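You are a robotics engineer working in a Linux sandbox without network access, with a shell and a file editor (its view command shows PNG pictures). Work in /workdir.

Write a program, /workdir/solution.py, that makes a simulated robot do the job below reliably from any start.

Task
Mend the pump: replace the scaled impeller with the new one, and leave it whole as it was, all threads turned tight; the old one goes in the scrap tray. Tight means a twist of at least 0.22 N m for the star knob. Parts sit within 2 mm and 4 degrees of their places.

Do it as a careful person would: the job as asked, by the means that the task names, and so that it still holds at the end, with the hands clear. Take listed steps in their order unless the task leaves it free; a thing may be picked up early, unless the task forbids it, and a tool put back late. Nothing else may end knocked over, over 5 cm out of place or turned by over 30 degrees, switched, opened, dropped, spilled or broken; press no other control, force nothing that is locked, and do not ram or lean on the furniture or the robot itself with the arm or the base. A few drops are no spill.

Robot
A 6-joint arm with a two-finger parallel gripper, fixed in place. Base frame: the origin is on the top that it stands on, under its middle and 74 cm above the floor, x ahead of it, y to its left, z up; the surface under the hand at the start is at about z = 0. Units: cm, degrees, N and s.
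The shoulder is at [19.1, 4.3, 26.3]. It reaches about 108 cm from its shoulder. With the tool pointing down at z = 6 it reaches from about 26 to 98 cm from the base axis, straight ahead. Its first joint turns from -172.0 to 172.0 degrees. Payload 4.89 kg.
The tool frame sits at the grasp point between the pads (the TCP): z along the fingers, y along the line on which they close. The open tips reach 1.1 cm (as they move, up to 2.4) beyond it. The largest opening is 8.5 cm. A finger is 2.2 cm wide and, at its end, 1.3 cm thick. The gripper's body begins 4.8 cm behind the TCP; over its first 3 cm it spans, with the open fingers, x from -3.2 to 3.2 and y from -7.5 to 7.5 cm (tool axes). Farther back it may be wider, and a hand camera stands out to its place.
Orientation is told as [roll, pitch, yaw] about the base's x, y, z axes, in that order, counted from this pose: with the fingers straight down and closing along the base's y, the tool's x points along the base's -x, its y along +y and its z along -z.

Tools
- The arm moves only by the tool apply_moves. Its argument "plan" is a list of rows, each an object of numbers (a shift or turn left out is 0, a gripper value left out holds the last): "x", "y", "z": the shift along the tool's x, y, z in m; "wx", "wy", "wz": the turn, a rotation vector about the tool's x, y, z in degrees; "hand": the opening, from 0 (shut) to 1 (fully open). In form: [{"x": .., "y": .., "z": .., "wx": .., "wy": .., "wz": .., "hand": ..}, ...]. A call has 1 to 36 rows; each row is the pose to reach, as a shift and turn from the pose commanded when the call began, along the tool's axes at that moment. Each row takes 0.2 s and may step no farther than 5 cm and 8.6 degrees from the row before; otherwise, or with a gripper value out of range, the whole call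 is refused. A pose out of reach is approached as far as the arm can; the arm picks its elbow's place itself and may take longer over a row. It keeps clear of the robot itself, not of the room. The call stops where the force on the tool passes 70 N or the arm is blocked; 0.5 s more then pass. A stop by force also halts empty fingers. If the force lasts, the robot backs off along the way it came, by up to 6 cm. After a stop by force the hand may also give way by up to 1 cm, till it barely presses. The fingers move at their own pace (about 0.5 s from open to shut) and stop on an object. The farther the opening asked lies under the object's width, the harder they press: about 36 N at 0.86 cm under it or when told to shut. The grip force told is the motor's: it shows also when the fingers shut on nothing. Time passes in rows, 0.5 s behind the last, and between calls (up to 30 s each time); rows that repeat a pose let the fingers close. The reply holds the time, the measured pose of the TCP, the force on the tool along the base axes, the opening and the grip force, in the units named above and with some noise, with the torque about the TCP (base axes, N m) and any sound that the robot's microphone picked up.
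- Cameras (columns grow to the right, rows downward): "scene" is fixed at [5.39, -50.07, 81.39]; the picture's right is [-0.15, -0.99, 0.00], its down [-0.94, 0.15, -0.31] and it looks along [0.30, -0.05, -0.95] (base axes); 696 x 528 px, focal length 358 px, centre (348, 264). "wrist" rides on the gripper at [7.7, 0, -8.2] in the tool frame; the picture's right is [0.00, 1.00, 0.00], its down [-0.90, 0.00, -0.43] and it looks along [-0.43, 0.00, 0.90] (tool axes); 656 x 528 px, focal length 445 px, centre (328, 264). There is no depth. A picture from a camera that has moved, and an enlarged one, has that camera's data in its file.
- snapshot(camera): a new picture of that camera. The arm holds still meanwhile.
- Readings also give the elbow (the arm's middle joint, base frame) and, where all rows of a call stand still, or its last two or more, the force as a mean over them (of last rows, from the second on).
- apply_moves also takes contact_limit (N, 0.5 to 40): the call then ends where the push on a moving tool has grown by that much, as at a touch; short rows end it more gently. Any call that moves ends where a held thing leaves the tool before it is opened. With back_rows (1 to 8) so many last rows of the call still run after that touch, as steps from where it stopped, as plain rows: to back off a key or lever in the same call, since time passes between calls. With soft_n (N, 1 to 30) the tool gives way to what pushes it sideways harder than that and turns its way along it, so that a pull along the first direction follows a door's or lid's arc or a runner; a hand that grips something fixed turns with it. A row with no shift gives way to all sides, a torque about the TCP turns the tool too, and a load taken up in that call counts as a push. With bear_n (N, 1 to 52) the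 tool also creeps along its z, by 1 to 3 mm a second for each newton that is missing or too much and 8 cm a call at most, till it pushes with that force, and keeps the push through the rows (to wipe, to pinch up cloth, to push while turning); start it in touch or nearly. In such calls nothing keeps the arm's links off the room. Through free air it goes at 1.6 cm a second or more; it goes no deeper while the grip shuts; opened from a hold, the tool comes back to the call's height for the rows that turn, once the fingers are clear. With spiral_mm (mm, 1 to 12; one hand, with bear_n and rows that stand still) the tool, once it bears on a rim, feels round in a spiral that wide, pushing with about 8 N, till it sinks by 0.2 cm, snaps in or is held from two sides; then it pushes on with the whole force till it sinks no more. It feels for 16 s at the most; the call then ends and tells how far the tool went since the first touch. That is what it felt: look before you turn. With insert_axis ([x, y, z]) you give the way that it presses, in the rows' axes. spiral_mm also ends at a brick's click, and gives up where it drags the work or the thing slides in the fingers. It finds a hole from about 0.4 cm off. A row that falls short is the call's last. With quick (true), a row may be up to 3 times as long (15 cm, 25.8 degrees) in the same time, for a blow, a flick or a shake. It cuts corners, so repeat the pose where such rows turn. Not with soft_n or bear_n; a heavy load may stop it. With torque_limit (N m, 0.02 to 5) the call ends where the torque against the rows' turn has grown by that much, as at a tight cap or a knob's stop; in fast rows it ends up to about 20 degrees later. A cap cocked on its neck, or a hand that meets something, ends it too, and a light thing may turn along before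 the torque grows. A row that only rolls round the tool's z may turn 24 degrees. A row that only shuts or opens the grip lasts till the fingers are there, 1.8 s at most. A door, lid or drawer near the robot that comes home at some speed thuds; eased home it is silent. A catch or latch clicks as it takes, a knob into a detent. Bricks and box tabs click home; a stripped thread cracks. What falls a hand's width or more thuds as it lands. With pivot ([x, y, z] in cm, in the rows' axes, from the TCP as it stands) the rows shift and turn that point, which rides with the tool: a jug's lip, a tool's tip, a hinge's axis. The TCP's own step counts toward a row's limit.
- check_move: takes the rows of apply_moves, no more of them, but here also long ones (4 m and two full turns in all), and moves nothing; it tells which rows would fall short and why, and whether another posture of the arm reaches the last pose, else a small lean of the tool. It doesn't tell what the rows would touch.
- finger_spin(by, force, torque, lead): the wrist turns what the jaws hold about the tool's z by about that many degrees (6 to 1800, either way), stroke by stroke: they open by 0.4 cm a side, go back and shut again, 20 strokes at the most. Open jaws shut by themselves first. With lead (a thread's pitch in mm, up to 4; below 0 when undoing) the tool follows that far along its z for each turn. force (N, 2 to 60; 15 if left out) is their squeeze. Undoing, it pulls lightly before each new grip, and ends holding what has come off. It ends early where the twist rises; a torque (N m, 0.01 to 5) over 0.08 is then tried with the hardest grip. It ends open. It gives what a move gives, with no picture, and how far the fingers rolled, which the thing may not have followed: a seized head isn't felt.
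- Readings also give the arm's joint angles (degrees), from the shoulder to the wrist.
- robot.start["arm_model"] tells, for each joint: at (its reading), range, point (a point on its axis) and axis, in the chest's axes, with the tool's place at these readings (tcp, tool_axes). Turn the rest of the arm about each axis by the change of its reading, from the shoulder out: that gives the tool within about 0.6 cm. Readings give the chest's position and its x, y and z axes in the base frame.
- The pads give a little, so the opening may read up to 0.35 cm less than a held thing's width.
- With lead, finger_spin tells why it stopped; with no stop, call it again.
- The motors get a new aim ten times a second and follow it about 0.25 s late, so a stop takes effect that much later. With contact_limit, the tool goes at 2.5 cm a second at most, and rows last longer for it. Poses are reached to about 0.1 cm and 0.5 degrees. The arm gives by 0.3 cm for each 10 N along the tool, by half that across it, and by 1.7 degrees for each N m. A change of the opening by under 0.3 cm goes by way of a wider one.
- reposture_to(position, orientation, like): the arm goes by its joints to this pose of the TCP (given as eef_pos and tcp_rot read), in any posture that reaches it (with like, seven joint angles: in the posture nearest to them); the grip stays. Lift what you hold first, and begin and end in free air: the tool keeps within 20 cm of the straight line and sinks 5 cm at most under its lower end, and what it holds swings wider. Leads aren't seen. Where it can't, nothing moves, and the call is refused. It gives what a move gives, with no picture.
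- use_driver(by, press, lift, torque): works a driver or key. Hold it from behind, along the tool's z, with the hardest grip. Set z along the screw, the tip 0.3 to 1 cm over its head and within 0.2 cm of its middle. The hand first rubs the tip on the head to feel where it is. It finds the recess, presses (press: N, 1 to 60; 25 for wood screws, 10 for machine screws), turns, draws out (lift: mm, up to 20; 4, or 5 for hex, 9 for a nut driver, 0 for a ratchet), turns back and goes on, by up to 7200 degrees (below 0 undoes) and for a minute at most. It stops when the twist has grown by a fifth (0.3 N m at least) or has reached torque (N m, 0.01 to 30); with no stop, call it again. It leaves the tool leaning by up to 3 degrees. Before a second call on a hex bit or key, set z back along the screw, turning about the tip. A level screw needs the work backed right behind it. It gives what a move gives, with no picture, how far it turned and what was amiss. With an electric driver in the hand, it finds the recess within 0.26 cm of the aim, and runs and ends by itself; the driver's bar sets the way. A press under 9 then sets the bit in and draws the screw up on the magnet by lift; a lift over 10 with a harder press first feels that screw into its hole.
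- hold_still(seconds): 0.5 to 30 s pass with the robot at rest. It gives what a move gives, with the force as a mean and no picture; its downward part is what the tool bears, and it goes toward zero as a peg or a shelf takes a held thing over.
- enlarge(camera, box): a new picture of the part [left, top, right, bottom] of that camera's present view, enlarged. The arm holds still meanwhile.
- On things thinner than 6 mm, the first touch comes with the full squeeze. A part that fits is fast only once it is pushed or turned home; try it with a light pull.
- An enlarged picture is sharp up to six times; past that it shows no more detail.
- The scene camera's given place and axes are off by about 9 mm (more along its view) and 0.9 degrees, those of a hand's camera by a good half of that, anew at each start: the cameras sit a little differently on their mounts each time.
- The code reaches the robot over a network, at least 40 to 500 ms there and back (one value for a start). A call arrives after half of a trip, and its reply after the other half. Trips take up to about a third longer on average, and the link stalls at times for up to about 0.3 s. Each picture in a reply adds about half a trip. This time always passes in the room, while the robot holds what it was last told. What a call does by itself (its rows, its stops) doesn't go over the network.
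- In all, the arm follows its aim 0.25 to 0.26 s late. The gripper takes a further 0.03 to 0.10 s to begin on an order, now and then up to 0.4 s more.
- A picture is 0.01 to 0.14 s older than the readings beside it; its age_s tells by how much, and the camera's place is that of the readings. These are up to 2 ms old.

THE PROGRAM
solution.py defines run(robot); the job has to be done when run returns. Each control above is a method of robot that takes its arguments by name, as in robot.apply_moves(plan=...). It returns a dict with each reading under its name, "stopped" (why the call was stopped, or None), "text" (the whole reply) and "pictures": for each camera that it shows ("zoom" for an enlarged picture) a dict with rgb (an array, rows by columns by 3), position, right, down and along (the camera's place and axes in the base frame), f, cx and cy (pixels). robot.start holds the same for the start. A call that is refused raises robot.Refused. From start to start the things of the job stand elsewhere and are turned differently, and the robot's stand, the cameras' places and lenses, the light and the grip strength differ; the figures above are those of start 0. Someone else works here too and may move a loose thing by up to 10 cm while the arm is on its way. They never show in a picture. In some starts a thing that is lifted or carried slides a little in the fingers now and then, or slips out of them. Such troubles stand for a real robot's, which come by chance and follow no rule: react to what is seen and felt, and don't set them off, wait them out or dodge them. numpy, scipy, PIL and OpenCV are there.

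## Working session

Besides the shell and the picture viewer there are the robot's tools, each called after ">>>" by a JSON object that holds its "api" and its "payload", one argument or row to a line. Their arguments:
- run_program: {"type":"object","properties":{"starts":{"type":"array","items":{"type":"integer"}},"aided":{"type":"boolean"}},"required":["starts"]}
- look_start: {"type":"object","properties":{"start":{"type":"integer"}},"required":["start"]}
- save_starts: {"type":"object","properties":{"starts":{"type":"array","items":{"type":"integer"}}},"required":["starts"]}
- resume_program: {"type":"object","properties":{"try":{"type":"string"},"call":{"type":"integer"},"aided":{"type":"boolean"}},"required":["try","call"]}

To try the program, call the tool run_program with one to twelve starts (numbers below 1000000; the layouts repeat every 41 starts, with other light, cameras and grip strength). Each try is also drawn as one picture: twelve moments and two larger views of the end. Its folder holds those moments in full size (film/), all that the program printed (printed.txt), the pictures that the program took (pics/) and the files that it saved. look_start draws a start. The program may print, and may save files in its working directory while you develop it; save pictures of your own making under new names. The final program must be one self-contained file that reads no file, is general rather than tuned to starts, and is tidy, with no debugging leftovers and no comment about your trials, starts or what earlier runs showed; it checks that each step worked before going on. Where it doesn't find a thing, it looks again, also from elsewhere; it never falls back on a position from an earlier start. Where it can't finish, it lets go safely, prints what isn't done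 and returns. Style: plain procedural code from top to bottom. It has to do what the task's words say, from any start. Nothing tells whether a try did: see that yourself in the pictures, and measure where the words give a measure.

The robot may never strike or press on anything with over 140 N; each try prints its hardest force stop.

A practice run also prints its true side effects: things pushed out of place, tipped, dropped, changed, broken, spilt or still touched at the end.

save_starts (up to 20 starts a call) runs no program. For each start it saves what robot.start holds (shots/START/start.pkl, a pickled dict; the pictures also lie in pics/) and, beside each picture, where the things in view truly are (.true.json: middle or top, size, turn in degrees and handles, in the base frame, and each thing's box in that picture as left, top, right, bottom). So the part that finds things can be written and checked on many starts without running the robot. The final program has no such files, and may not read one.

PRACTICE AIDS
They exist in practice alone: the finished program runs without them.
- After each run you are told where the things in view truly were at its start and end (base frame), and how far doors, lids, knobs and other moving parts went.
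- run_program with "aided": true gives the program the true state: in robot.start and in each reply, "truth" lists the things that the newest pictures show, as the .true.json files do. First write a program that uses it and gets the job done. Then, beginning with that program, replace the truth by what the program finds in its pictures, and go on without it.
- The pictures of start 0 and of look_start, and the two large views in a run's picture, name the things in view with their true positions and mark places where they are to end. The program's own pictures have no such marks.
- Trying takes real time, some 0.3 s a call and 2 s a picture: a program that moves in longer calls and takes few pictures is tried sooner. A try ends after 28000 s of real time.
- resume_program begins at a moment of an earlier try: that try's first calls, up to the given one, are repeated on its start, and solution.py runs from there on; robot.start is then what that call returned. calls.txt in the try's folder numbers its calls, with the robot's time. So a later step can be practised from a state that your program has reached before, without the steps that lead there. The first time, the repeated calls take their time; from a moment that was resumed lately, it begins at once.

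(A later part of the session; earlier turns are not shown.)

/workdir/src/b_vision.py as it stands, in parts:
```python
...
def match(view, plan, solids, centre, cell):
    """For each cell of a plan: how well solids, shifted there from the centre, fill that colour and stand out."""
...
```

>>> {"api": "run_program", "payload": {
  "starts": [123,124,125,126,127,128,129,130,131,132,133,134]
}}

```text
start 123: the program ran to its end; ended at 1041 s after 218 calls; force stops 0; side effects: none; picture: runs/022_start123/film.png
truly, at the start (base frame, cm): new impeller middle [15.7, -74.1, 3.5], turned 5.0 degrees; pump cover middle [30.5, -65.0, 13.1], turned 90.0 degrees; star knob middle [30.5, -71.6, 13.4], turned 90.0 degrees; star knob middle [30.5, -58.4, 13.4], turned 90.0 degrees; scaled impeller middle [30.5, -65.0, 9.4], turned 90.0 degrees; pump scrap top [30.6, -47.4, 0.4], turned 173.0 degrees; leaflet middle [-9.4, -57.4, 13.3], turned 89.0 degrees
truly, at the end (base frame, cm): new impeller middle [30.4, -65.0, 9.4], turned -90.0 degrees; pump cover middle [30.4, -65.0, 13.1], turned 90.0 degrees; star knob middle [30.5, -71.6, 13.4], turned 146.0 degrees; star knob middle [30.5, -58.4, 13.4], turned 27.0 degrees; scaled impeller middle [30.4, -47.3, 3.9], turned 90.0 degrees; pump scrap top [30.6, -47.4, 0.4], turned 173.0 degrees; scrap tray middle [30.6, -47.4, 1.8], turned 173.0 degrees
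The pump is mended.

start 124: the program ran to its end; ended at 1065 s after 218 calls; force stops 0; side effects: none; picture: runs/022_start124/film.png
truly, at the start (base frame, cm): new impeller middle [24.0, -86.3, 3.5], turned 20.0 degrees; pump cover middle [30.4, -65.0, 13.1], turned 90.0 degrees; star knob middle [30.4, -71.6, 13.4], turned 90.0 degrees; star knob middle [30.4, -58.4, 13.4], turned 90.0 degrees; scaled impeller middle [30.4, -65.0, 9.4], turned 90.0 degrees; pump scrap top [23.3, -43.0, 0.4], turned 62.0 degrees; scrap tray middle [23.3, -43.0, 1.8], turned 62.0 degrees
truly, at the end (base frame, cm): new impeller middle [30.4, -65.0, 9.4], turned -69.0 degrees; pump cover middle [30.5, -65.0, 13.1], turned 90.0 degrees; star knob middle [30.4, -71.6, 13.4], turned -172.0 degrees; star knob middle [30.4, -58.4, 13.4], turned 86.0 degrees; scaled impeller middle [22.9, -43.2, 3.9], turned 86.0 degrees; pump scrap top [23.3, -43.0, 0.4], turned 62.0 degrees; scrap tray middle [23.3, -43.0, 1.8], turned 62.0 degrees; leaflet middle [-0.7, -67.7, 13.3], turned 96.0 degrees
The pump is mended.

start 125: the program ran to its end; ended at 1079 s after 213 calls; force stops 0; side effects: none; picture: runs/022_start125/film.png
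truly, at the start (base frame, cm): new impeller middle [13.1, -79.1, 3.5], turned 1.0 degrees; pump cover middle [30.4, -65.0, 13.1], turned 90.0 degrees; star knob middle [30.4, -71.6, 13.4], turned 90.0 degrees; star knob middle [30.4, -58.4, 13.4], turned 90.0 degrees; scaled impeller middle [30.4, -65.0, 9.4], turned 90.0 degrees; pump scrap top [15.6, -43.4, 0.4], turned 128.0 degrees; scrap tray middle [15.6, -43.4, 1.8], turned 128.0 degrees; leaflet middle [-7.8, -59.4, 13.3], turned 95.0 degrees
truly, at the end (base frame, cm): new impeller middle [30.4, -65.0, 9.4], turned -73.0 degrees; pump cover middle [30.4, -65.0, 13.1], turned 90.0 degrees; star knob middle [30.4, -71.6, 13.4], turned -154.0 degrees; star knob middle [30.4, -58.4, 13.4], turned 25.0 degrees; scaled impeller middle [15.6, -43.8, 3.9], turned 75.0 degrees; pump scrap top [15.6, -43.4, 0.4], turned 128.0 degrees; scrap tray middle [15.6, -43.4, 1.8], turned 128.0 degrees; leaflet middle [-7.8, -59.4, 13.3], turned 95.0 degrees
The pump is mended.

start 126: the program ran to its end; ended at 1022 s after 220 calls; force stops 0; side effects: none; picture: runs/022_start126/film.png
truly, at the start (base frame, cm): new impeller middle [13.1, -70.3, 3.5], turned 179.0 degrees; pump cover middle [30.5, -65.0, 13.1], turned 90.0 degrees; star knob middle [30.5, -71.6, 13.4], turned 90.0 degrees; star knob middle [30.5, -58.4, 13.4], turned 90.0 degrees; scaled impeller middle [30.5, -65.0, 9.4], turned 90.0 degrees; pump scrap top [25.2, -42.9, 0.4], turned 62.0 degrees; leaflet middle [-7.8, -75.1, 13.3], turned 85.0 degrees
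truly, at the end (base frame, cm): new impeller middle [30.5, -65.0, 9.4], turned 103.0 degrees; pump cover middle [30.6, -65.0, 13.1], turned 90.0 degrees; star knob middle [30.5, -71.6, 13.4], turned -37.0 degrees; star knob middle [30.5, -58.4, 13.4], turned 146.0 degrees; scaled impeller middle [25.5, -42.8, 3.9], turned 90.0 degrees; pump scrap top [25.2, -42.9, 0.4], turned 62.0 degrees; scrap tray middle [25.2, -42.9, 1.8], turned 62.0 degrees
The pump is mended.

start 127: the program ran to its end; ended at 1044 s after 213 calls; force stops 0; side effects: none; picture: runs/022_start127/film.png
truly, at the start (base frame, cm): new impeller middle [32.9, -82.2, 3.5], turned -63.0 degrees; pump cover middle [30.5, -65.0, 13.1], turned 90.0 degrees; star knob middle [30.5, -71.6, 13.4], turned 90.0 degrees; star knob middle [30.5, -58.4, 13.4], turned 90.0 degrees; scaled impeller middle [30.5, -65.0, 9.4], turned 90.0 degrees; pump scrap top [18.7, -44.5, 0.4], turned 77.0 degrees; leaflet middle [-4.5, -71.5, 13.3], turned 94.0 degrees
truly, at the end (base frame, cm): new impeller middle [30.5, -65.0, 9.4], turned -154.0 degrees; pump cover middle [30.6, -65.0, 13.1], turned 90.0 degrees; star knob middle [30.5, -71.6, 13.4], turned 83.0 degrees; star knob middle [30.5, -58.4, 13.4], turned 28.0 degrees; scaled impeller middle [18.5, -44.5, 3.9], turned 75.0 degrees; pump scrap top [18.7, -44.5, 0.4], turned 77.0 degrees; scrap tray middle [18.7, -44.5, 1.8], turned 77.0 degrees; leaflet middle [-4.5, -71.5, 13.3], turned 94.0 degrees
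The pump is mended.

start 128: the program ran to its end; ended at 1072 s after 208 calls; force stops 0; side effects: none; picture: runs/022_start128/film.png
truly, at the start (base frame, cm): new impeller middle [25.7, -79.7, 3.5], turned 29.0 degrees; pump cover middle [30.4, -65.0, 13.1], turned 90.0 degrees; star knob middle [30.4, -71.6, 13.4], turned 90.0 degrees; star knob middle [30.4, -58.4, 13.4], turned 90.0 degrees; scaled impeller middle [30.4, -65.0, 9.4], turned 90.0 degrees; pump scrap top [23.0, -45.7, 0.4], turned 73.0 degrees
truly, at the end (base frame, cm): new impeller middle [30.4, -65.0, 9.4], turned -56.0 degrees; pump cover middle [30.5, -65.0, 13.1], turned 90.0 degrees; star knob middle [30.4, -71.6, 13.4], turned -158.0 degrees; star knob middle [30.4, -58.4, 13.4], turned -35.0 degrees; scaled impeller middle [22.8, -45.7, 3.9], turned 90.0 degrees; scrap tray middle [23.0, -45.7, 1.8], turned 73.0 degrees; leaflet middle [-1.7, -67.5, 13.3], turned 92.0 degrees
The pump is mended.

start 129: the program ran to its end; ended at 1084 s after 207 calls; force stops 0; side effects: none; picture: runs/022_start129/film.png
truly, at the start (base frame, cm): new impeller middle [23.3, -77.8, 3.5], turned 173.0 degrees; pump cover middle [30.4, -65.0, 13.1], turned 90.0 degrees; star knob middle [30.4, -71.6, 13.4], turned 90.0 degrees; star knob middle [30.4, -58.4, 13.4], turned 90.0 degrees; scaled impeller middle [30.4, -65.0, 9.4], turned 90.0 degrees; pump scrap top [34.2, -45.8, 0.4], turned 82.0 degrees; scrap tray middle [34.2, -45.8, 1.8], turned 82.0 degrees; leaflet middle [2.4, -58.0, 13.3], turned 81.0 degrees
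truly, at the end (base frame, cm): new impeller middle [30.5, -65.0, 9.4], turned 84.0 degrees; pump cover middle [30.5, -65.0, 13.1], turned 90.0 degrees; star knob middle [30.4, -71.6, 13.4], turned -94.0 degrees; star knob middle [30.4, -58.4, 13.4], turned 143.0 degrees; scaled impeller middle [34.3, -45.8, 3.9], turned 105.0 degrees; pump scrap top [34.2, -45.8, 0.4], turned 82.0 degrees; scrap tray middle [34.2, -45.8, 1.8], turned 82.0 degrees; leaflet middle [2.4, -58.0, 13.3], turned 81.0 degrees
The pump is mended.

start 130: the program ran to its end; ended at 1060 s after 210 calls; force stops 0; side effects: none; picture: runs/022_start130/film.png
truly, at the start (base frame, cm): new impeller middle [26.7, -77.9, 3.5], turned 17.0 degrees; pump cover middle [30.5, -65.0, 13.1], turned 90.0 degrees; star knob middle [30.5, -71.6, 13.4], turned 90.0 degrees; star knob middle [30.5, -58.4, 13.4], turned 90.0 degrees; scaled impeller middle [30.5, -65.0, 9.4], turned 90.0 degrees; pump scrap top [25.6, -44.3, 0.4], turned 95.0 degrees; scrap tray middle [25.6, -44.3, 1.8], turned 95.0 degrees
truly, at the end (base frame, cm): new impeller middle [30.4, -65.0, 9.4], turned -88.0 degrees; pump cover middle [30.5, -65.1, 13.1], turned 90.0 degrees; star knob middle [30.5, -71.6, 13.4], turned 25.0 degrees; star knob middle [30.5, -58.4, 13.4], turned -153.0 degrees; scaled impeller middle [25.6, -44.4, 3.9], turned 90.0 degrees; pump scrap top [25.6, -44.3, 0.4], turned 95.0 degrees; scrap tray middle [25.6, -44.3, 1.8], turned 95.0 degrees
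The pump is mended.

start 131: the program ran to its end; ended at 1087 s after 216 calls; force stops 0; side effects: none; picture: runs/022_start131/film.png
truly, at the start (base frame, cm): new impeller middle [21.7, -82.1, 3.5], turned -28.0 degrees; pump cover middle [30.4, -65.0, 13.1], turned 90.0 degrees; star knob middle [30.4, -71.6, 13.4], turned 90.0 degrees; star knob middle [30.4, -58.4, 13.4], turned 90.0 degrees; scaled impeller middle [30.4, -65.0, 9.4], turned 90.0 degrees; pump scrap top [20.3, -50.7, 0.4], turned 92.0 degrees; scrap tray middle [20.3, -50.7, 1.8], turned 92.0 degrees
truly, at the end (base frame, cm): new impeller middle [30.5, -64.9, 9.4], turned -103.0 degrees; pump cover middle [30.5, -65.0, 13.1], turned 90.0 degrees; star knob middle [30.4, -71.6, 13.4], turned -155.0 degrees; star knob middle [30.4, -58.4, 13.4], turned -107.0 degrees; scaled impeller middle [20.4, -49.9, 3.9], turned 75.0 degrees; pump scrap top [20.3, -50.7, 0.4], turned 92.0 degrees; scrap tray middle [20.3, -50.7, 1.8], turned 92.0 degrees; leaflet middle [-5.8, -62.1, 13.3], turned 83.0 degrees
The pump is mended.

start 132: the program ran to its end; ended at 1107 s after 209 calls; force stops 0; side effects: none; picture: runs/022_start132/film.png
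truly, at the start (base frame, cm): new impeller middle [72.5, 7.7, 3.5], turned 144.0 degrees; pump cover middle [50.0, 20.5, 13.1], turned -180.0 degrees; star knob middle [56.6, 20.5, 13.3], turned -180.0 degrees; star knob middle [43.4, 20.5, 13.3], turned -180.0 degrees; scaled impeller middle [50.0, 20.5, 9.4], turned 180.0 degrees; pump scrap top [30.0, 23.1, 0.4], turned -147.0 degrees; leaflet middle [38.5, -6.7, 13.3], turned -175.0 degrees; scrap tray middle [30.0, 23.1, 1.8], turned -147.0 degrees
truly, at the end (base frame, cm): pump cover middle [50.0, 20.6, 13.1], turned 180.0 degrees; star knob middle [56.6, 20.5, 13.3], turned 179.0 degrees; star knob middle [43.4, 20.5, 13.3], turned -25.0 degrees; scaled impeller middle [29.9, 23.4, 3.9], turned -165.0 degrees; pump scrap top [30.0, 23.1, 0.4], turned -147.0 degrees; scrap tray middle [30.0, 23.1, 1.8], turned -147.0 degrees; leaflet middle [38.5, -6.7, 13.3], turned -175.0 degrees
The pump is mended.

start 133: the program ran to its end; ended at 1142 s after 220 calls; force stops 0; side effects: none; picture: runs/022_start133/film.png
truly, at the start (base frame, cm): new impeller middle [68.8, 6.2, 3.5], turned 161.0 degrees; pump cover middle [50.0, 30.5, 13.1], turned -180.0 degrees; star knob middle [56.6, 30.5, 13.3], turned -180.0 degrees; star knob middle [43.4, 30.5, 13.3], turned -180.0 degrees; scaled impeller middle [50.0, 30.5, 9.4], turned 180.0 degrees; pump scrap top [33.1, 28.2, 0.4], turned -175.0 degrees; scrap tray middle [33.1, 28.2, 1.8], turned -175.0 degrees; leaflet middle [39.5, -3.1, 13.3], turned -173.0 degrees
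truly, at the end (base frame, cm): new impeller middle [50.0, 30.5, 9.4], turned 132.0 degrees; pump cover middle [50.1, 30.5, 13.1], turned -180.0 degrees; star knob middle [56.6, 30.5, 13.3], turned -123.0 degrees; star knob middle [43.4, 30.5, 13.3], turned 34.0 degrees; scaled impeller middle [33.4, 28.1, 3.9], turned 180.0 degrees; pump scrap top [33.1, 28.2, 0.4], turned -175.0 degrees; scrap tray middle [33.1, 28.2, 1.8], turned -175.0 degrees; leaflet middle [39.5, -3.1, 13.3], turned -173.0 degrees
The pump is mended.

start 134: the program ran to its end; ended at 1042 s after 211 calls; force stops 0; side effects: none; picture: runs/022_start134/film.png
truly, at the start (base frame, cm): new impeller middle [17.4, -84.1, 3.5], turned 153.0 degrees; pump cover middle [30.4, -65.0, 13.1], turned 90.0 degrees; star knob middle [30.4, -71.6, 13.4], turned 90.0 degrees; star knob middle [30.4, -58.4, 13.4], turned 90.0 degrees; scaled impeller middle [30.4, -65.0, 9.4], turned 90.0 degrees; pump scrap top [25.1, -39.6, 0.4], turned 62.0 degrees
truly, at the end (base frame, cm): new impeller middle [30.4, -65.0, 9.4], turned 78.0 degrees; pump cover middle [30.4, -65.1, 13.1], turned 90.0 degrees; star knob middle [30.4, -71.6, 13.4], turned 84.0 degrees; star knob middle [30.4, -58.4, 13.4], turned -48.0 degrees; scaled impeller middle [24.7, -39.6, 3.9], turned 90.0 degrees; pump scrap top [25.1, -39.6, 0.4], turned 62.0 degrees; scrap tray middle [25.1, -39.6, 1.8], turned 62.0 degrees
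The pump is mended.
```

```bash
cd /workdir; dev/E 022 120; grep -h "finge.*torque" runs/022_start123/log.txt | cut -c1-330; cat runs/022_start123/printed.txt
```

```text
== 022_start123
135: SLIP
139: !put_aside RuntimeError('the cover has slipped out of the fingers')
== 022_start124
== 022_start125
== 022_start126
== 022_start127
== 022_start128
== 022_start129
== 022_start130
== 022_start131
== 022_start132
== 022_start133
== 022_start134
    #169 finge 0 {'by': 1800, 'force': 30, 'lead': 1.0, 'torque': 0.35} t705 [30.45, -71.66, 15.23] [-0.2, -0.2, 128.9] F [0.0, -0.3, 0.0] Tz 0.03 w 5.15 j7 149.7 fingers rolled: 1040.0 | strokes: 7
    #172 finge 0 {'by': 1800, 'force': 30, 'lead': 1.0, 'torque': 0.35} t768 [30.49, -71.63, 14.98] [0.5, 0.5, 129.2] F [0.6, 0.8, -0.6] Tz 0.04 w 5.15 j7 149.5 fingers rolled: 900.0 | strokes: 6
    #175 finge 0 {'by': 1800, 'force': 30, 'lead': 1.0, 'torque': 0.35} t804 [30.47, -71.59, 14.9] [0.2, -0.6, -62.7] F [0.3, -0.2, -0.6] Tz 0.01 w 5.15 j7 -18.7 fingers rolled: 234.0 | strokes: 4 | stopped: the twist at the wrist rose to the torque asked for
    #178 finge 0 {'by': 1800, 'force': 30, 'lead': 1.0, 'torque': 0.35} t817 [30.45, -71.62, 14.84] [0.1, -0.1, -63.8] F [0.4, 0.2, -0.4] Tz 0.0 w 5.15 j7 -17.6 fingers rolled: 1.0 | strokes: 2 | stopped: the twist at the wrist rose to the torque asked for
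    #198 finge 0 {'by': 1800, 'force': 30, 'lead': 1.0, 'torque': 0.35} t911 [30.51, -58.43, 15.22] [0.6, 0.5, 129.9] F [-0.3, -1.0, -0.4] Tz 0.02 w 5.18 j7 150.8 fingers rolled: 1040.0 | strokes: 7
    #201 finge 0 {'by': 1800, 'force': 30, 'lead': 1.0, 'torque': 0.35} t976 [30.49, -58.41, 15.06] [0.0, 0.0, 129.5] F [0.2, 0.5, -0.4] Tz -0.03 w 5.18 j7 151.1 fingers rolled: 900.0 | strokes: 6
    #204 finge 0 {'by': 1800, 'force': 30, 'lead': 1.0, 'torque': 0.35} t1012 [30.47, -58.42, 14.89] [-0.2, -0.5, -61.4] F [0.9, 0.2, -1.4] Tz -0.01 w 5.18 j7 -18.1 fingers rolled: 234.0 | strokes: 4 | stopped: the twist at the wrist rose to the torque asked for
    #207 finge 0 {'by': 1800, 'force': 30, 'lead': 1.0, 'torque': 0.35} t1026 [30.45, -58.35, 14.84] [0.1, 0.1, -62.3] F [-0.5, 0.6, -0.2] Tz 0.01 w 5.18 j7 -17.2 fingers rolled: 0.0 | strokes: 2 | stopped: the twist at the wrist rose to the torque asked for
The pump is mended.
```

>>> {"api": "run_program", "payload": {
  "starts": [135,136,137,138,139,140,141,142,143,144,145,146]
}}

```text
start 135: the program ran to its end; ended at 1084 s after 203 calls; force stops 0; side effects: none; picture: runs/023_start135/film.png
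truly, at the start (base frame, cm): new impeller middle [65.5, 18.4, 3.5], turned 148.0 degrees; pump cover middle [50.0, 25.5, 13.1], turned -180.0 degrees; star knob middle [56.6, 25.5, 13.3], turned -180.0 degrees; star knob middle [43.4, 25.5, 13.3], turned -180.0 degrees; pump scrap top [34.7, 27.5, 0.4], turned -170.0 degrees; leaflet middle [64.0, -6.0, 13.3], turned -173.0 degrees
truly, at the end (base frame, cm): new impeller middle [50.0, 25.5, 9.4], turned 73.0 degrees; pump cover middle [50.0, 25.4, 13.1], turned -180.0 degrees; star knob middle [56.6, 25.5, 13.3], turned 119.0 degrees; star knob middle [43.4, 25.5, 13.3], turned 173.0 degrees; scaled impeller middle [34.7, 27.9, 3.9], turned -180.0 degrees; pump scrap top [34.7, 27.5, 0.4], turned -170.0 degrees; scrap tray middle [34.7, 27.5, 1.8], turned -170.0 degrees
The pump is mended.

start 136: the program ran to its end; ended at 1115 s after 202 calls; force stops 0; side effects: none; picture: runs/023_start136/film.png
truly, at the start (base frame, cm): new impeller middle [83.5, 14.4, 3.5], turned 103.0 degrees; pump cover middle [55.0, 25.5, 13.1], turned 180.0 degrees; star knob middle [61.6, 25.5, 13.3], turned 180.0 degrees; star knob middle [48.4, 25.5, 13.3], turned 180.0 degrees; pump scrap top [38.6, 17.1, 0.4], turned 170.0 degrees; scrap tray middle [38.6, 17.1, 1.8], turned 170.0 degrees; leaflet middle [45.3, -4.1, 13.3], turned 175.0 degrees
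truly, at the end (base frame, cm): new impeller middle [55.1, 25.5, 9.4], turned -17.0 degrees; pump cover middle [54.9, 25.5, 13.1], turned -180.0 degrees; star knob middle [61.6, 25.5, 13.3], turned -124.0 degrees; star knob middle [48.4, 25.5, 13.3], turned -65.0 degrees; scaled impeller middle [38.5, 17.1, 3.9], turned -150.0 degrees; pump scrap top [38.6, 17.1, 0.4], turned 170.0 degrees; scrap tray middle [38.6, 17.1, 1.8], turned 170.0 degrees; leaflet middle [45.3, -4.1, 13.3], turned 175.0 degrees
The pump is mended.

start 137: the program ran to its end; ended at 1092 s after 216 calls; force stops 0; side effects: none; picture: runs/023_start137/film.png
truly, at the start (base frame, cm): new impeller middle [50.0, 16.0, 3.5], turned -175.0 degrees; pump cover middle [50.0, 30.5, 13.1], turned 180.0 degrees; star knob middle [56.6, 30.5, 13.3], turned 180.0 degrees; star knob middle [43.4, 30.5, 13.3], turned 180.0 degrees; scaled impeller middle [50.0, 30.5, 9.4], turned 180.0 degrees; pump scrap top [35.0, 20.4, 0.4], turned -173.0 degrees
truly, at the end (base frame, cm): new impeller middle [50.0, 30.5, 9.4], turned 94.0 degrees; pump cover middle [50.0, 30.6, 13.1], turned -180.0 degrees; star knob middle [56.6, 30.5, 13.3], turned -120.0 degrees; star knob middle [43.4, 30.5, 13.3], turned 176.0 degrees; scaled impeller middle [35.1, 20.4, 3.9], turned 180.0 degrees; pump scrap top [35.0, 20.4, 0.4], turned -173.0 degrees; scrap tray middle [35.0, 20.4, 1.8], turned -173.0 degrees; leaflet middle [56.2, -7.3, 13.3], turned -177.0 degrees
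The pump is mended.

start 138: the program ran to its end; ended at 1030 s after 210 calls; force stops 0; side effects: none; picture: runs/023_start138/film.png
truly, at the start (base frame, cm): new impeller middle [71.1, 32.0, 3.5], turned -149.0 degrees; pump cover middle [50.0, 25.5, 13.1], turned -180.0 degrees; star knob middle [56.6, 25.5, 13.3], turned -180.0 degrees; star knob middle [43.4, 25.5, 13.3], turned -180.0 degrees; scaled impeller middle [50.0, 25.5, 9.4], turned 180.0 degrees; pump scrap top [37.0, 8.9, 0.4], turned -144.0 degrees; leaflet middle [46.1, -12.5, 13.3], turned -179.0 degrees; scrap tray middle [37.0, 8.9, 1.8], turned -144.0 degrees
truly, at the end (base frame, cm): new impeller middle [50.0, 25.6, 9.4], turned 120.0 degrees; pump cover middle [50.0, 25.4, 13.1], turned 180.0 degrees; star knob middle [56.6, 25.5, 13.3], turned -123.0 degrees; star knob middle [43.4, 25.5, 13.3], turned 154.0 degrees; scaled impeller middle [37.2, 8.7, 3.9], turned 150.0 degrees; pump scrap top [37.0, 8.9, 0.4], turned -144.0 degrees; scrap tray middle [37.0, 8.9, 1.8], turned -144.0 degrees; leaflet middle [46.1, -12.5, 13.3], turned -179.0 degrees
The pump is mended.

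start 139: the program ran to its end; ended at 1031 s after 209 calls; force stops 0; side effects: none; picture: runs/023_start139/film.png
truly, at the start (base frame, cm): new impeller middle [28.1, -77.8, 3.5], turned -82.0 degrees; pump cover middle [25.4, -60.0, 13.1], turned 90.0 degrees; star knob middle [25.4, -66.6, 13.4], turned 90.0 degrees; star knob middle [25.4, -53.4, 13.4], turned 90.0 degrees; scaled impeller middle [25.4, -60.0, 9.4], turned 90.0 degrees; pump scrap top [14.5, -44.1, 0.4], turned 121.0 degrees; scrap tray middle [14.5, -44.1, 1.8], turned 121.0 degrees
truly, at the end (base frame, cm): new impeller middle [25.5, -60.0, 9.4], turned -164.0 degrees; pump cover middle [25.5, -60.0, 13.1], turned 90.0 degrees; star knob middle [25.4, -66.6, 13.4], turned 21.0 degrees; star knob middle [25.4, -53.4, 13.4], turned 145.0 degrees; scaled impeller middle [14.5, -43.4, 3.9], turned 75.0 degrees; pump scrap top [14.5, -44.1, 0.4], turned 121.0 degrees; scrap tray middle [14.5, -44.1, 1.8], turned 121.0 degrees; leaflet middle [-13.8, -65.5, 13.3], turned 93.0 degrees
The pump is mended.

start 140: the program ran to its end; ended at 1054 s after 215 calls; force stops 0; side effects: none; picture: runs/023_start140/film.png
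truly, at the start (base frame, cm): new impeller middle [65.6, 11.0, 3.5], turned 114.0 degrees; pump cover middle [50.0, 20.5, 13.1], turned -180.0 degrees; star knob middle [56.6, 20.5, 13.3], turned -180.0 degrees; star knob middle [43.4, 20.5, 13.3], turned -180.0 degrees; scaled impeller middle [50.0, 20.5, 9.4], turned 180.0 degrees; pump scrap top [28.7, 22.2, 0.4], turned 160.0 degrees; leaflet middle [41.4, -11.2, 13.3], turned -180.0 degrees
truly, at the end (base frame, cm): new impeller middle [50.0, 20.4, 9.4], turned 24.0 degrees; pump cover middle [50.0, 20.6, 13.1], turned 180.0 degrees; star knob middle [56.6, 20.5, 13.3], turned 109.0 degrees; star knob middle [43.4, 20.5, 13.3], turned 173.0 degrees; scaled impeller middle [28.6, 22.2, 3.9], turned -165.0 degrees; pump scrap top [28.7, 22.2, 0.4], turned 160.0 degrees; scrap tray middle [28.7, 22.2, 1.8], turned 160.0 degrees; leaflet middle [41.4, -11.2, 13.3], turned -180.0 degrees
The pump is mended.

start 141: the program ran to its end; ended at 1078 s after 218 calls; force stops 0; side effects: none; picture: runs/023_start141/film.png
truly, at the start (base frame, cm): new impeller middle [30.2, -54.9, 3.5], turned -115.0 degrees; pump cover middle [30.5, -40.0, 13.1], turned 90.0 degrees; star knob middle [30.5, -46.6, 13.4], turned 90.0 degrees; star knob middle [30.5, -33.4, 13.4], turned 90.0 degrees; scaled impeller middle [30.5, -40.0, 9.4], turned 90.0 degrees; pump scrap top [27.8, -20.6, 0.4], turned 64.0 degrees; scrap tray middle [27.8, -20.6, 1.8], turned 64.0 degrees; leaflet middle [1.8, -43.4, 13.3], turned 78.0 degrees
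truly, at the end (base frame, cm): new impeller middle [30.5, -40.1, 9.4], turned 157.0 degrees; pump cover middle [30.5, -40.1, 13.1], turned 90.0 degrees; star knob middle [30.5, -46.6, 13.4], turned 86.0 degrees; star knob middle [30.5, -33.4, 13.4], turned 26.0 degrees; scaled impeller middle [27.8, -20.6, 3.9], turned 90.0 degrees; pump scrap top [27.8, -20.6, 0.4], turned 64.0 degrees; scrap tray middle [27.8, -20.6, 1.8], turned 64.0 degrees; leaflet middle [1.8, -43.4, 13.3], turned 78.0 degrees
The pump is mended.

start 142: the program ran to its end; ended at 1065 s after 210 calls; force stops 0; side effects: none; picture: runs/023_start142/film.png
truly, at the start (base frame, cm): new impeller middle [23.1, -55.3, 3.5], turned -179.0 degrees; pump cover middle [30.4, -65.0, 13.1], turned 90.0 degrees; star knob middle [30.4, -71.6, 13.4], turned 90.0 degrees; star knob middle [30.4, -58.4, 13.4], turned 90.0 degrees; scaled impeller middle [30.4, -65.0, 9.4], turned 90.0 degrees; pump scrap top [26.4, -41.7, 0.4], turned 89.0 degrees; scrap tray middle [26.4, -41.7, 1.8], turned 89.0 degrees
truly, at the end (base frame, cm): new impeller middle [30.4, -64.9, 9.4], turned 122.0 degrees; pump cover middle [30.5, -65.0, 13.1], turned 90.0 degrees; star knob middle [30.4, -71.6, 13.4], turned 85.0 degrees; star knob middle [30.4, -58.4, 13.4], turned 72.0 degrees; scaled impeller middle [26.5, -42.0, 3.9], turned 90.0 degrees; pump scrap top [26.4, -41.7, 0.4], turned 89.0 degrees; scrap tray middle [26.4, -41.7, 1.8], turned 89.0 degrees; leaflet middle [-3.4, -56.2, 13.3], turned 86.0 degrees
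The pump is mended.

start 143: the program ran to its end; ended at 1062 s after 235 calls; force stops 0; side effects: pump cover on the floor; picture: runs/023_start143/film.png
truly, at the start (base frame, cm): new impeller middle [13.8, -76.2, 3.5], turned -39.0 degrees; pump cover middle [30.5, -65.0, 13.1], turned 90.0 degrees; star knob middle [30.5, -71.6, 13.4], turned 90.0 degrees; star knob middle [30.5, -58.4, 13.4], turned 90.0 degrees; scaled impeller middle [30.5, -65.0, 9.4], turned 90.0 degrees; pump scrap top [23.8, -45.9, 0.4], turned -97.0 degrees; leaflet middle [-9.4, -59.9, 13.3], turned 84.0 degrees
truly, at the end (base frame, cm): new impeller middle [13.8, -76.2, 3.5], turned -39.0 degrees; star knob middle [24.5, -82.1, 1.4], turned -180.0 degrees; star knob middle [13.3, -59.0, 1.4], turned 165.0 degrees; scaled impeller middle [30.5, -65.0, 9.4], turned 90.0 degrees; pump scrap top [22.5, -45.5, 0.4], turned -101.0 degrees; leaflet middle [-9.4, -59.9, 13.3], turned 84.0 degrees; scrap tray middle [22.5, -45.5, 1.8], turned -101.0 degrees
Stopped, because the cover was not found. Not done: take off the cover; put the scaled impeller in the tray; fit the new impeller; put the cover back; tighten the first knob; tighten the second knob; see that all is in its place.

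start 144: the program ran to its end; ended at 1026 s after 208 calls; force stops 0; side effects: none; picture: runs/023_start144/film.png
truly, at the start (base frame, cm): new impeller middle [25.6, -82.9, 3.5], turned -58.0 degrees; pump cover middle [30.4, -65.0, 13.1], turned 90.0 degrees; star knob middle [30.4, -71.6, 13.4], turned 90.0 degrees; star knob middle [30.4, -58.4, 13.4], turned 90.0 degrees; scaled impeller middle [30.4, -65.0, 9.4], turned 90.0 degrees; pump scrap top [27.9, -47.1, 0.4], turned 172.0 degrees; scrap tray middle [27.9, -47.1, 1.8], turned 172.0 degrees
truly, at the end (base frame, cm): new impeller middle [30.5, -64.9, 9.4], turned -149.0 degrees; pump cover middle [30.4, -64.9, 13.1], turned 90.0 degrees; star knob middle [30.4, -71.6, 13.4], turned 85.0 degrees; star knob middle [30.4, -58.4, 13.4], turned -31.0 degrees; scaled impeller middle [28.1, -47.1, 3.9], turned 90.0 degrees; pump scrap top [27.9, -47.1, 0.4], turned 172.0 degrees; scrap tray middle [27.9, -47.1, 1.8], turned 172.0 degrees; leaflet middle [-5.0, -63.0, 13.3], turned 83.0 degrees
The pump is mended.

start 145: the program ran to its end; ended at 1206 s after 276 calls; force stops 0; side effects: none; picture: runs/023_start145/film.png
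truly, at the start (base frame, cm): new impeller middle [80.4, 13.5, 3.5], turned -143.0 degrees; pump cover middle [55.0, 25.5, 13.1], turned 180.0 degrees; star knob middle [61.6, 25.5, 13.3], turned 180.0 degrees; star knob middle [48.4, 25.5, 13.3], turned 180.0 degrees; scaled impeller middle [55.0, 25.5, 9.4], turned 180.0 degrees; pump scrap top [34.2, 25.8, 0.4], turned 169.0 degrees; leaflet middle [64.6, -13.2, 13.3], turned -172.0 degrees
truly, at the end (base frame, cm): new impeller middle [55.0, 25.6, 9.4], turned -74.0 degrees; pump cover middle [55.1, 25.6, 13.1], turned 180.0 degrees; star knob middle [61.6, 25.5, 13.3], turned 113.0 degrees; star knob middle [48.4, 25.5, 13.3], turned 175.0 degrees; scaled impeller middle [34.3, 26.0, 3.9], turned -165.0 degrees; pump scrap top [34.2, 25.8, 0.4], turned 169.0 degrees; scrap tray middle [34.2, 25.8, 1.8], turned 169.0 degrees
The pump is mended.

start 146: the program ran to its end; ended at 1129 s after 217 calls; force stops 0; side effects: none; picture: runs/023_start146/film.png
truly, at the start (base frame, cm): new impeller middle [78.7, 23.3, 3.5], turned -140.0 degrees; pump cover middle [55.0, 25.5, 13.1], turned 180.0 degrees; star knob middle [61.6, 25.5, 13.3], turned 180.0 degrees; star knob middle [48.4, 25.5, 13.3], turned 180.0 degrees; scaled impeller middle [55.0, 25.5, 9.4], turned 180.0 degrees; pump scrap top [35.4, 25.4, 0.4], turned -160.0 degrees; leaflet middle [66.9, 0.5, 13.3], turned -171.0 degrees
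truly, at the end (base frame, cm): pump cover middle [55.1, 25.5, 13.1], turned 180.0 degrees; star knob middle [61.6, 25.5, 13.3], turned 59.0 degrees; star knob middle [48.4, 25.5, 13.3], turned 116.0 degrees; scaled impeller middle [35.6, 25.6, 3.9], turned -180.0 degrees; pump scrap top [35.4, 25.4, 0.4], turned -160.0 degrees; scrap tray middle [35.4, 25.4, 1.8], turned -160.0 degrees
The pump is mended.
```

```bash
cd /workdir; dev/E 023 120; dev/L 023_start143 ">put_aside cover" 50 200
```

```text
== 023_start135
== 023_start136
== 023_start137
== 023_start138
== 023_start139
== 023_start140
== 023_start141
== 023_start142
== 023_start143
135: SLIP
139: !put_aside RuntimeError('the cover has slipped out of the fingers')
      5 185: !put_aside RuntimeError('the cover was not found')
== 023_start144
== 023_start145
207: SLIP
210: !fit_part RuntimeError('the new impeller has slipped out of the fingers')
315: SLIP
318: !fit_part RuntimeError('the new impeller has slipped out of the fingers')
== 023_start146
>put_aside cover
>take cover
<choose_grasp cover -> G(30.34 -65.03 15.20 y-0.1 t0.0@0) w4.5 s0 
#63 15  t485 [30.25 -65.13 25.32] [-0.1 -0.2 -0.2] F [0.3 -0.2 0.5] Tz 0.02 w 6.67 j7 -80.6 
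#64 1 {'cl': 5} t486 [30.22 -65.14 25.34] [-0.1 -0.2 -0.2] F [0.3 0.2 0.4] Tz 0.0 w 6.67 j7 -80.6 
<spot cover 14 -> 0.86 q0.86 pose=(30.36 -65.06 10.61 y89.9 t0.0@-100)
#66 13 {'cl': 5} t489 [30.32 -65.1 19.19] [-0.1 -0.2 -0.2] F [0.5 0.2 0.0] Tz -0.03 w 6.67 j7 -80.5 
<refit cover -> True q0.72 pose=(30.36 -65.06 10.61 y89.9 t0.0@-79)
#68 8 {'cl': 5} t492 [30.41 -65.07 15.18] [-0.1 -0.2 -0.2] F [0.3 0.0 -0.1] Tz 0.01 w 6.67 j7 -80.4 
<refit cover -> True q0.79 pose=(30.37 -65.04 10.59 y89.9 t0.1@-66)
#70 1 {'cl': 5} t493 [30.47 -64.98 15.16] [0.3 -0.1 0.2] F [-0.2 -0.4 -0.6] Tz 0.01 w 6.67 j7 -80.7 
#71 1  t495 [30.42 -65.01 15.2] [0.3 -0.1 0.2] F [0.2 0.5 1.3] Tz -0.01 w 4.4 j7 -80.7 
<take_hold cover 4.45 -> None 
#72 6 {'cl': 15} t497 [30.43 -65.01 17.69] [0.3 -0.1 0.2] F [0.6 0.0 -0.4] Tz 0.01 w 4.4 j7 -80.7 
<check_grip -> True q0.76 grasp=(0.06 -0.03 -4.65 y89.7 t0.3@64) part=(30.50 -65.02 13.04 y89.9 t0.1@-66)
<draw_up -> None 
<take -> None 
>park
<parking_place cover -> [31.34 -28.03 0.0] 
#74 17  t501 [34.03 -43.87 19.92] [0.0 0.2 9.9] F [0.6 -0.2 0.5] Tz 0.01 w 0.01 j7 -82.2 heard: thud | STOP 11: the held thing left the tool; the commanded pose is now the measured one
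#75 1  t502 [34.01 -43.91 19.88] [0.0 0.2 9.9] F [0.9 0.3 0.0] Tz 0.01 w 5.37 j7 -82.2 
!carry_over RuntimeError('the cover has slipped out of the fingers')
!park RuntimeError('the cover has slipped out of the fingers')
!put_aside RuntimeError('the cover has slipped out of the fingers')
>put_aside cover
>find cover
#76 6  t504 [34.01 -43.92 32.11] [0.0 0.2 9.9] F [0.5 -0.1 -0.1] Tz -0.03 w 8.54 j7 -82.2 
<sightings 0 []
#78 6  t508 [33.97 -43.87 40.02] [-0.2 -0.3 17.5] F [0.2 0.2 0.0] Tz -0.02 w 8.54 j7 -90.1 
<sightings 0 []
#80 30  t516 [34.03 -43.94 39.93] [0.1 -0.2 -144.7] F [-0.5 0.3 0.5] Tz -0.01 w 8.54 j7 72.4 
#81 7  t518 [34.04 -43.94 39.9] [0.0 -0.2 -162.1] F [0.5 0.5 0.0] Tz -0.03 w 8.54 j7 89.9 
<sightings 0 []
#83 30  t527 [49.24 -61.66 39.93] [0.0 -0.1 -4.5] F [-0.1 0.4 -0.3] Tz 0.01 w 8.54 j7 -60.7 
#84 10  t530 [52.3 -65.04 39.98] [0.0 0.1 25.7] F [0.4 0.6 0.7] Tz -0.03 w 8.54 j7 -89.9 
<sightings 0 []
#86 30  t538 [52.32 -65.06 40.03] [-0.1 -0.1 -136.2] F [0.1 -0.2 -0.6] Tz 0.01 w 8.54 j7 72.0 
#87 7  t540 [52.34 -65.07 40.15] [-0.1 -0.1 -154.2] F [-0.4 0.6 1.0] Tz -0.01 w 8.54 j7 90.1 
<sightings 0 []
#89 30  t549 [42.49 -47.84 39.92] [-0.1 -0.4 6.6] F [-0.1 -0.9 -1.0] Tz 0.03 w 8.54 j7 -72.3 
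#90 7  t551 [41.36 -46.01 40.03] [0.0 -0.1 24.4] F [-0.2 -0.4 0.0] Tz 0.01 w 8.54 j7 -90.2 
<sightings 0 []
#92 30  t559 [41.33 -45.99 39.97] [0.2 0.0 -134.0] F [-0.9 0.2 0.0] Tz -0.01 w 8.54 j7 68.1 
#93 8  t562 [41.33 -45.99 39.98] [0.1 0.0 -155.5] F [-0.2 0.0 0.7] Tz 0.0 w 8.54 j7 89.7 
<sightings 0 []
#95 30  t570 [19.74 -46.04 39.99] [-0.1 -0.1 -3.9] F [0.2 -0.4 0.4] Tz -0.02 w 8.54 j7 -85.7 
#96 3  t571 [19.37 -46.02 39.99] [-0.1 -0.1 -0.1] F [-0.2 -0.6 -0.4] Tz 0.0 w 8.54 j7 -90.0 
<sightings 0 []
#98 30  t580 [19.31 -45.99 39.99] [0.0 0.0 -162.1] F [0.2 -0.3 0.0] Tz -0.01 w 8.54 j7 72.0 
#99 7  t582 [19.26 -45.9 39.97] [0.0 0.0 179.9] F [-0.2 0.3 0.1] Tz 0.01 w 8.54 j7 89.9 
```

View /workdir/runs/023_start143/film.png

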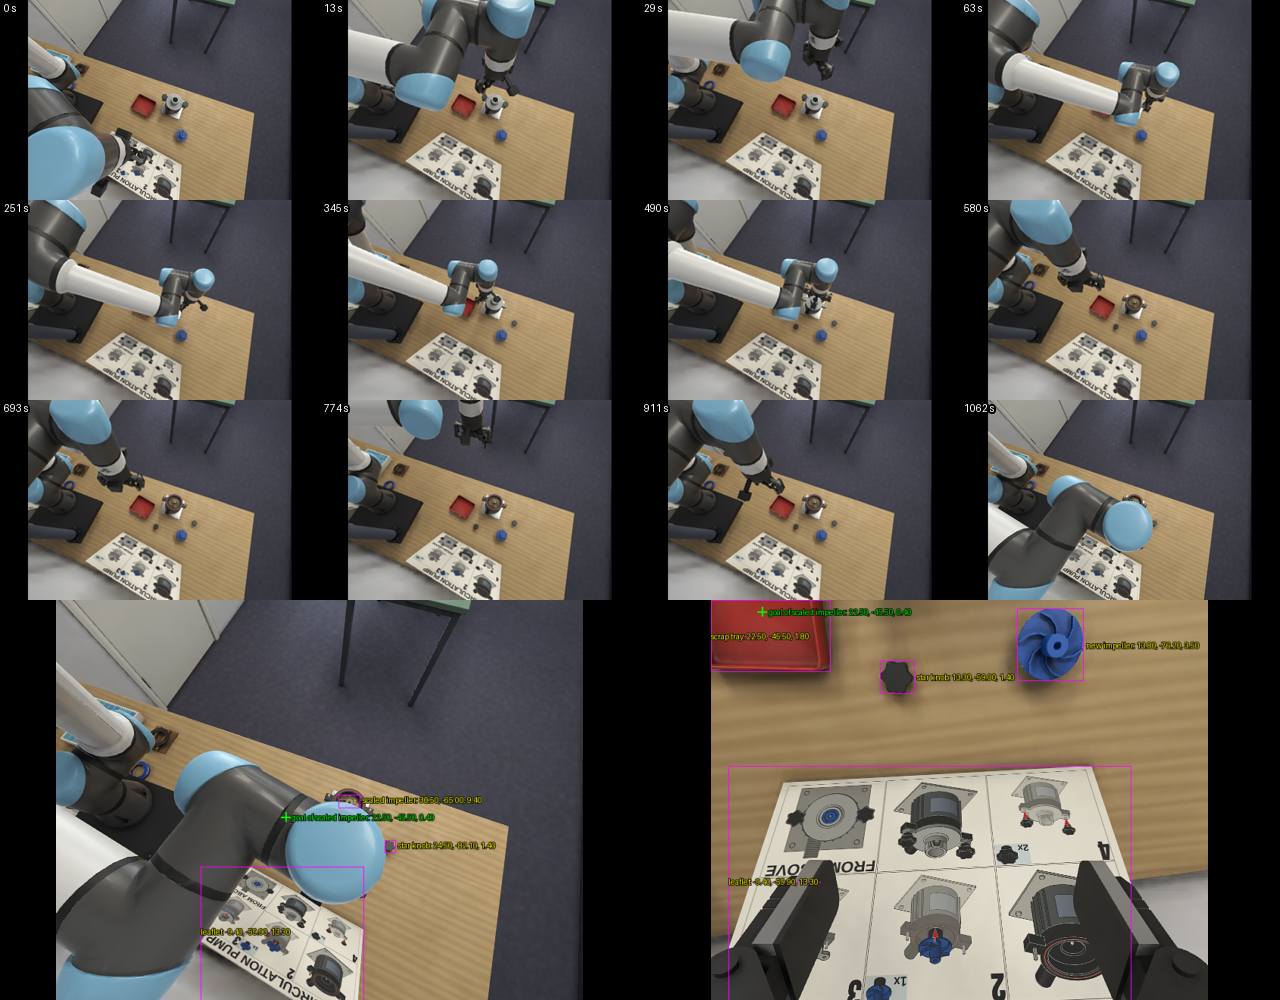

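```bash
cd /workdir; cat > /tmp/a.py <<'E'
import re,glob,numpy as np
rows=[]
for f in sorted(glob.glob('/workdir/runs/0*/log.txt')):
    L=open(f).read().split('\n')
    for i,l in enumerate(L):
        m=re.match(r' *!\w+ RuntimeError\(.the (.*) has slipped',l)
        if m and 'has slipped' not in L[i-1]:
            name=m.group(1)
            inj=any('INJECT' in x for x in L[i-6:i])
            h=[re.search(r't\d+ \[([-\d.]+), ([-\d.]+), ([-\d.]+)\]',x) for x in L[i-4:i]]; h=[x for x in h if x]
            if not h: continue
            h=np.array(h[-1].groups(),float)
            # next truth or sighting
            out=None
            for x in L[i-3:i+60]:
                mm=re.search(r'<find %s -> None q[\d.]+ pose=\(([-\d.]+) ([-\d.]+) ([-\d.]+) y[-\d.]+ t([\d.]+)'%name,x)
                if mm: out=np.array(mm.groups(),float); break
                if '!find' in x: break
            rows.append((name,f.split('/')[3],inj,h,out))
for name in sorted({r[0] for r in rows}):
    R=[r for r in rows if r[0]==name]
    print(name,len(R))
    print('  ',' | '.join('%s%s z%.0f '%(r[1][:3]+'/'+r[1][9:],'' if r[2] else '*',r[3][2])+('d%.0f z%.0f t%.0f'%(np.hypot(*(r[4][:2]-r[3][:2])),r[4][2],r[4][3]) if r[4] is not None else 'LOST') for r in R))
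E
python /tmp/a.py
```

```text
cover 11
   018/50 z20 d7 z0 t0 | 018/54 z20 d8 z12 t2 | 018/54 z20 d3 z-0 t0 | 018/74 z11 d0 z0 t0 | 020/110 z20 LOST | 020/55 z7 d0 z0 t0 | 020/7 z14 d0 z0 t0 | 021/91 z20 d7 z0 t0 | 021/91 z19 d0 z0 t0 | 022/123* z20 d1 z-0 t0 | 023/143* z20 LOST
new impeller 21
   016/0 z16 d0 z0 t0 | 016/0 z14 d0 z0 t0 | 016/0 z16 d1 z1 t62 | 016/50 z13 d0 z0 t0 | 016/50 z12 d11 z6 t134 | 016/50 z15 d2 z1 t62 | 016/50 z15 d4 z1 t63 | 016/54 z16 d0 z0 t0 | 016/54 z10 d0 z0 t0 | 016/70 z9 d3 z1 t59 | 016/70 z17 d0 z0 t0 | 016/70 z10 d1 z1 t64 | 018/0* z23 d1 z1 t60 | 018/54 z23 d0 z6 t0 | 018/70 z19 d0 z6 t0 | 018/74* z23 d1 z1 t61 | 020/55 z23 d4 z1 t60 | 020/7 z21 d0 z6 t0 | 021/22 z23 d0 z0 t0 | 023/145* z23 d23 z1 t62 | 023/145* z23 d3 z0 t0
scaled impeller 10
   018/50 z23 d0 z0 t0 | 018/54 z15 d0 z0 t0 | 018/55 z11 d0 z0 t0 | 018/70 z23 d0 z6 t0 | 018/74 z12 d1 z2 t61 | 020/50 z23 d1 z0 t0 | 021/16 z14 d0 z0 t0 | 021/31 z12 LOST | 021/35 z15 d0 z0 t0 | 021/91 z23 d6 z6 t0
star knob 39
   018/0 z21 d4 z1 t59 | 018/31 z7 d0 z-0 t0 | 018/31 z8 d7 z3 t180 | 018/50 z20 d11 z15 t1 | 018/50 z20 d7 z-0 t0 | 018/50 z12 d0 z-0 t0 | 018/50 z20 d7 z2 t88 | 018/54 z7 d0 z1 t59 | 018/54 z12 d0 z-0 t0 | 018/54 z21 d9 z-0 t0 | 018/54 z20 d17 z3 t180 | 018/55 z20 d14 z13 t93 | 018/7 z21 d10 z13 t107 | 018/70 z7 d0 z-0 t0 | 018/70 z6 d6 z3 t180 | 018/70* z17 d18 z13 t82 | 018/74 z20 d2 z3 t180 | 020/103 z9 d2 z1 t58 | 020/103 z12 d0 z-0 t0 | 020/31 z21 d3 z-0 t0 | 020/31 z21 d22 z3 t180 | 020/50 z7 d0 z-0 t0 | 020/50 z14 d0 z-0 t0 | 020/55 z20 d0 z-0 t0 | 020/55 z18 d0 z13 t0 | 020/7 z5 d0 z-0 t0 | 020/91 z21 d8 z-0 t0 | 020/91 z21 d12 z1 t58 | 020/98 z5 d3 z2 t90 | 020/98* z21 LOST | 021/22 z12 d15 z2 t90 | 021/31 z21 d3 z-0 t0 | 021/31 z21 d7 z-0 t0 | 021/31 z9 d0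 z-0 t0 | 021/35 z21 d1 z12 t1 | 021/9 z21 d29 z2 t89 | 021/91 z21 d11 z15 t1 | 021/91 z21 d16 z-0 t0 | 021/91 z20 d9 z2 t92
```

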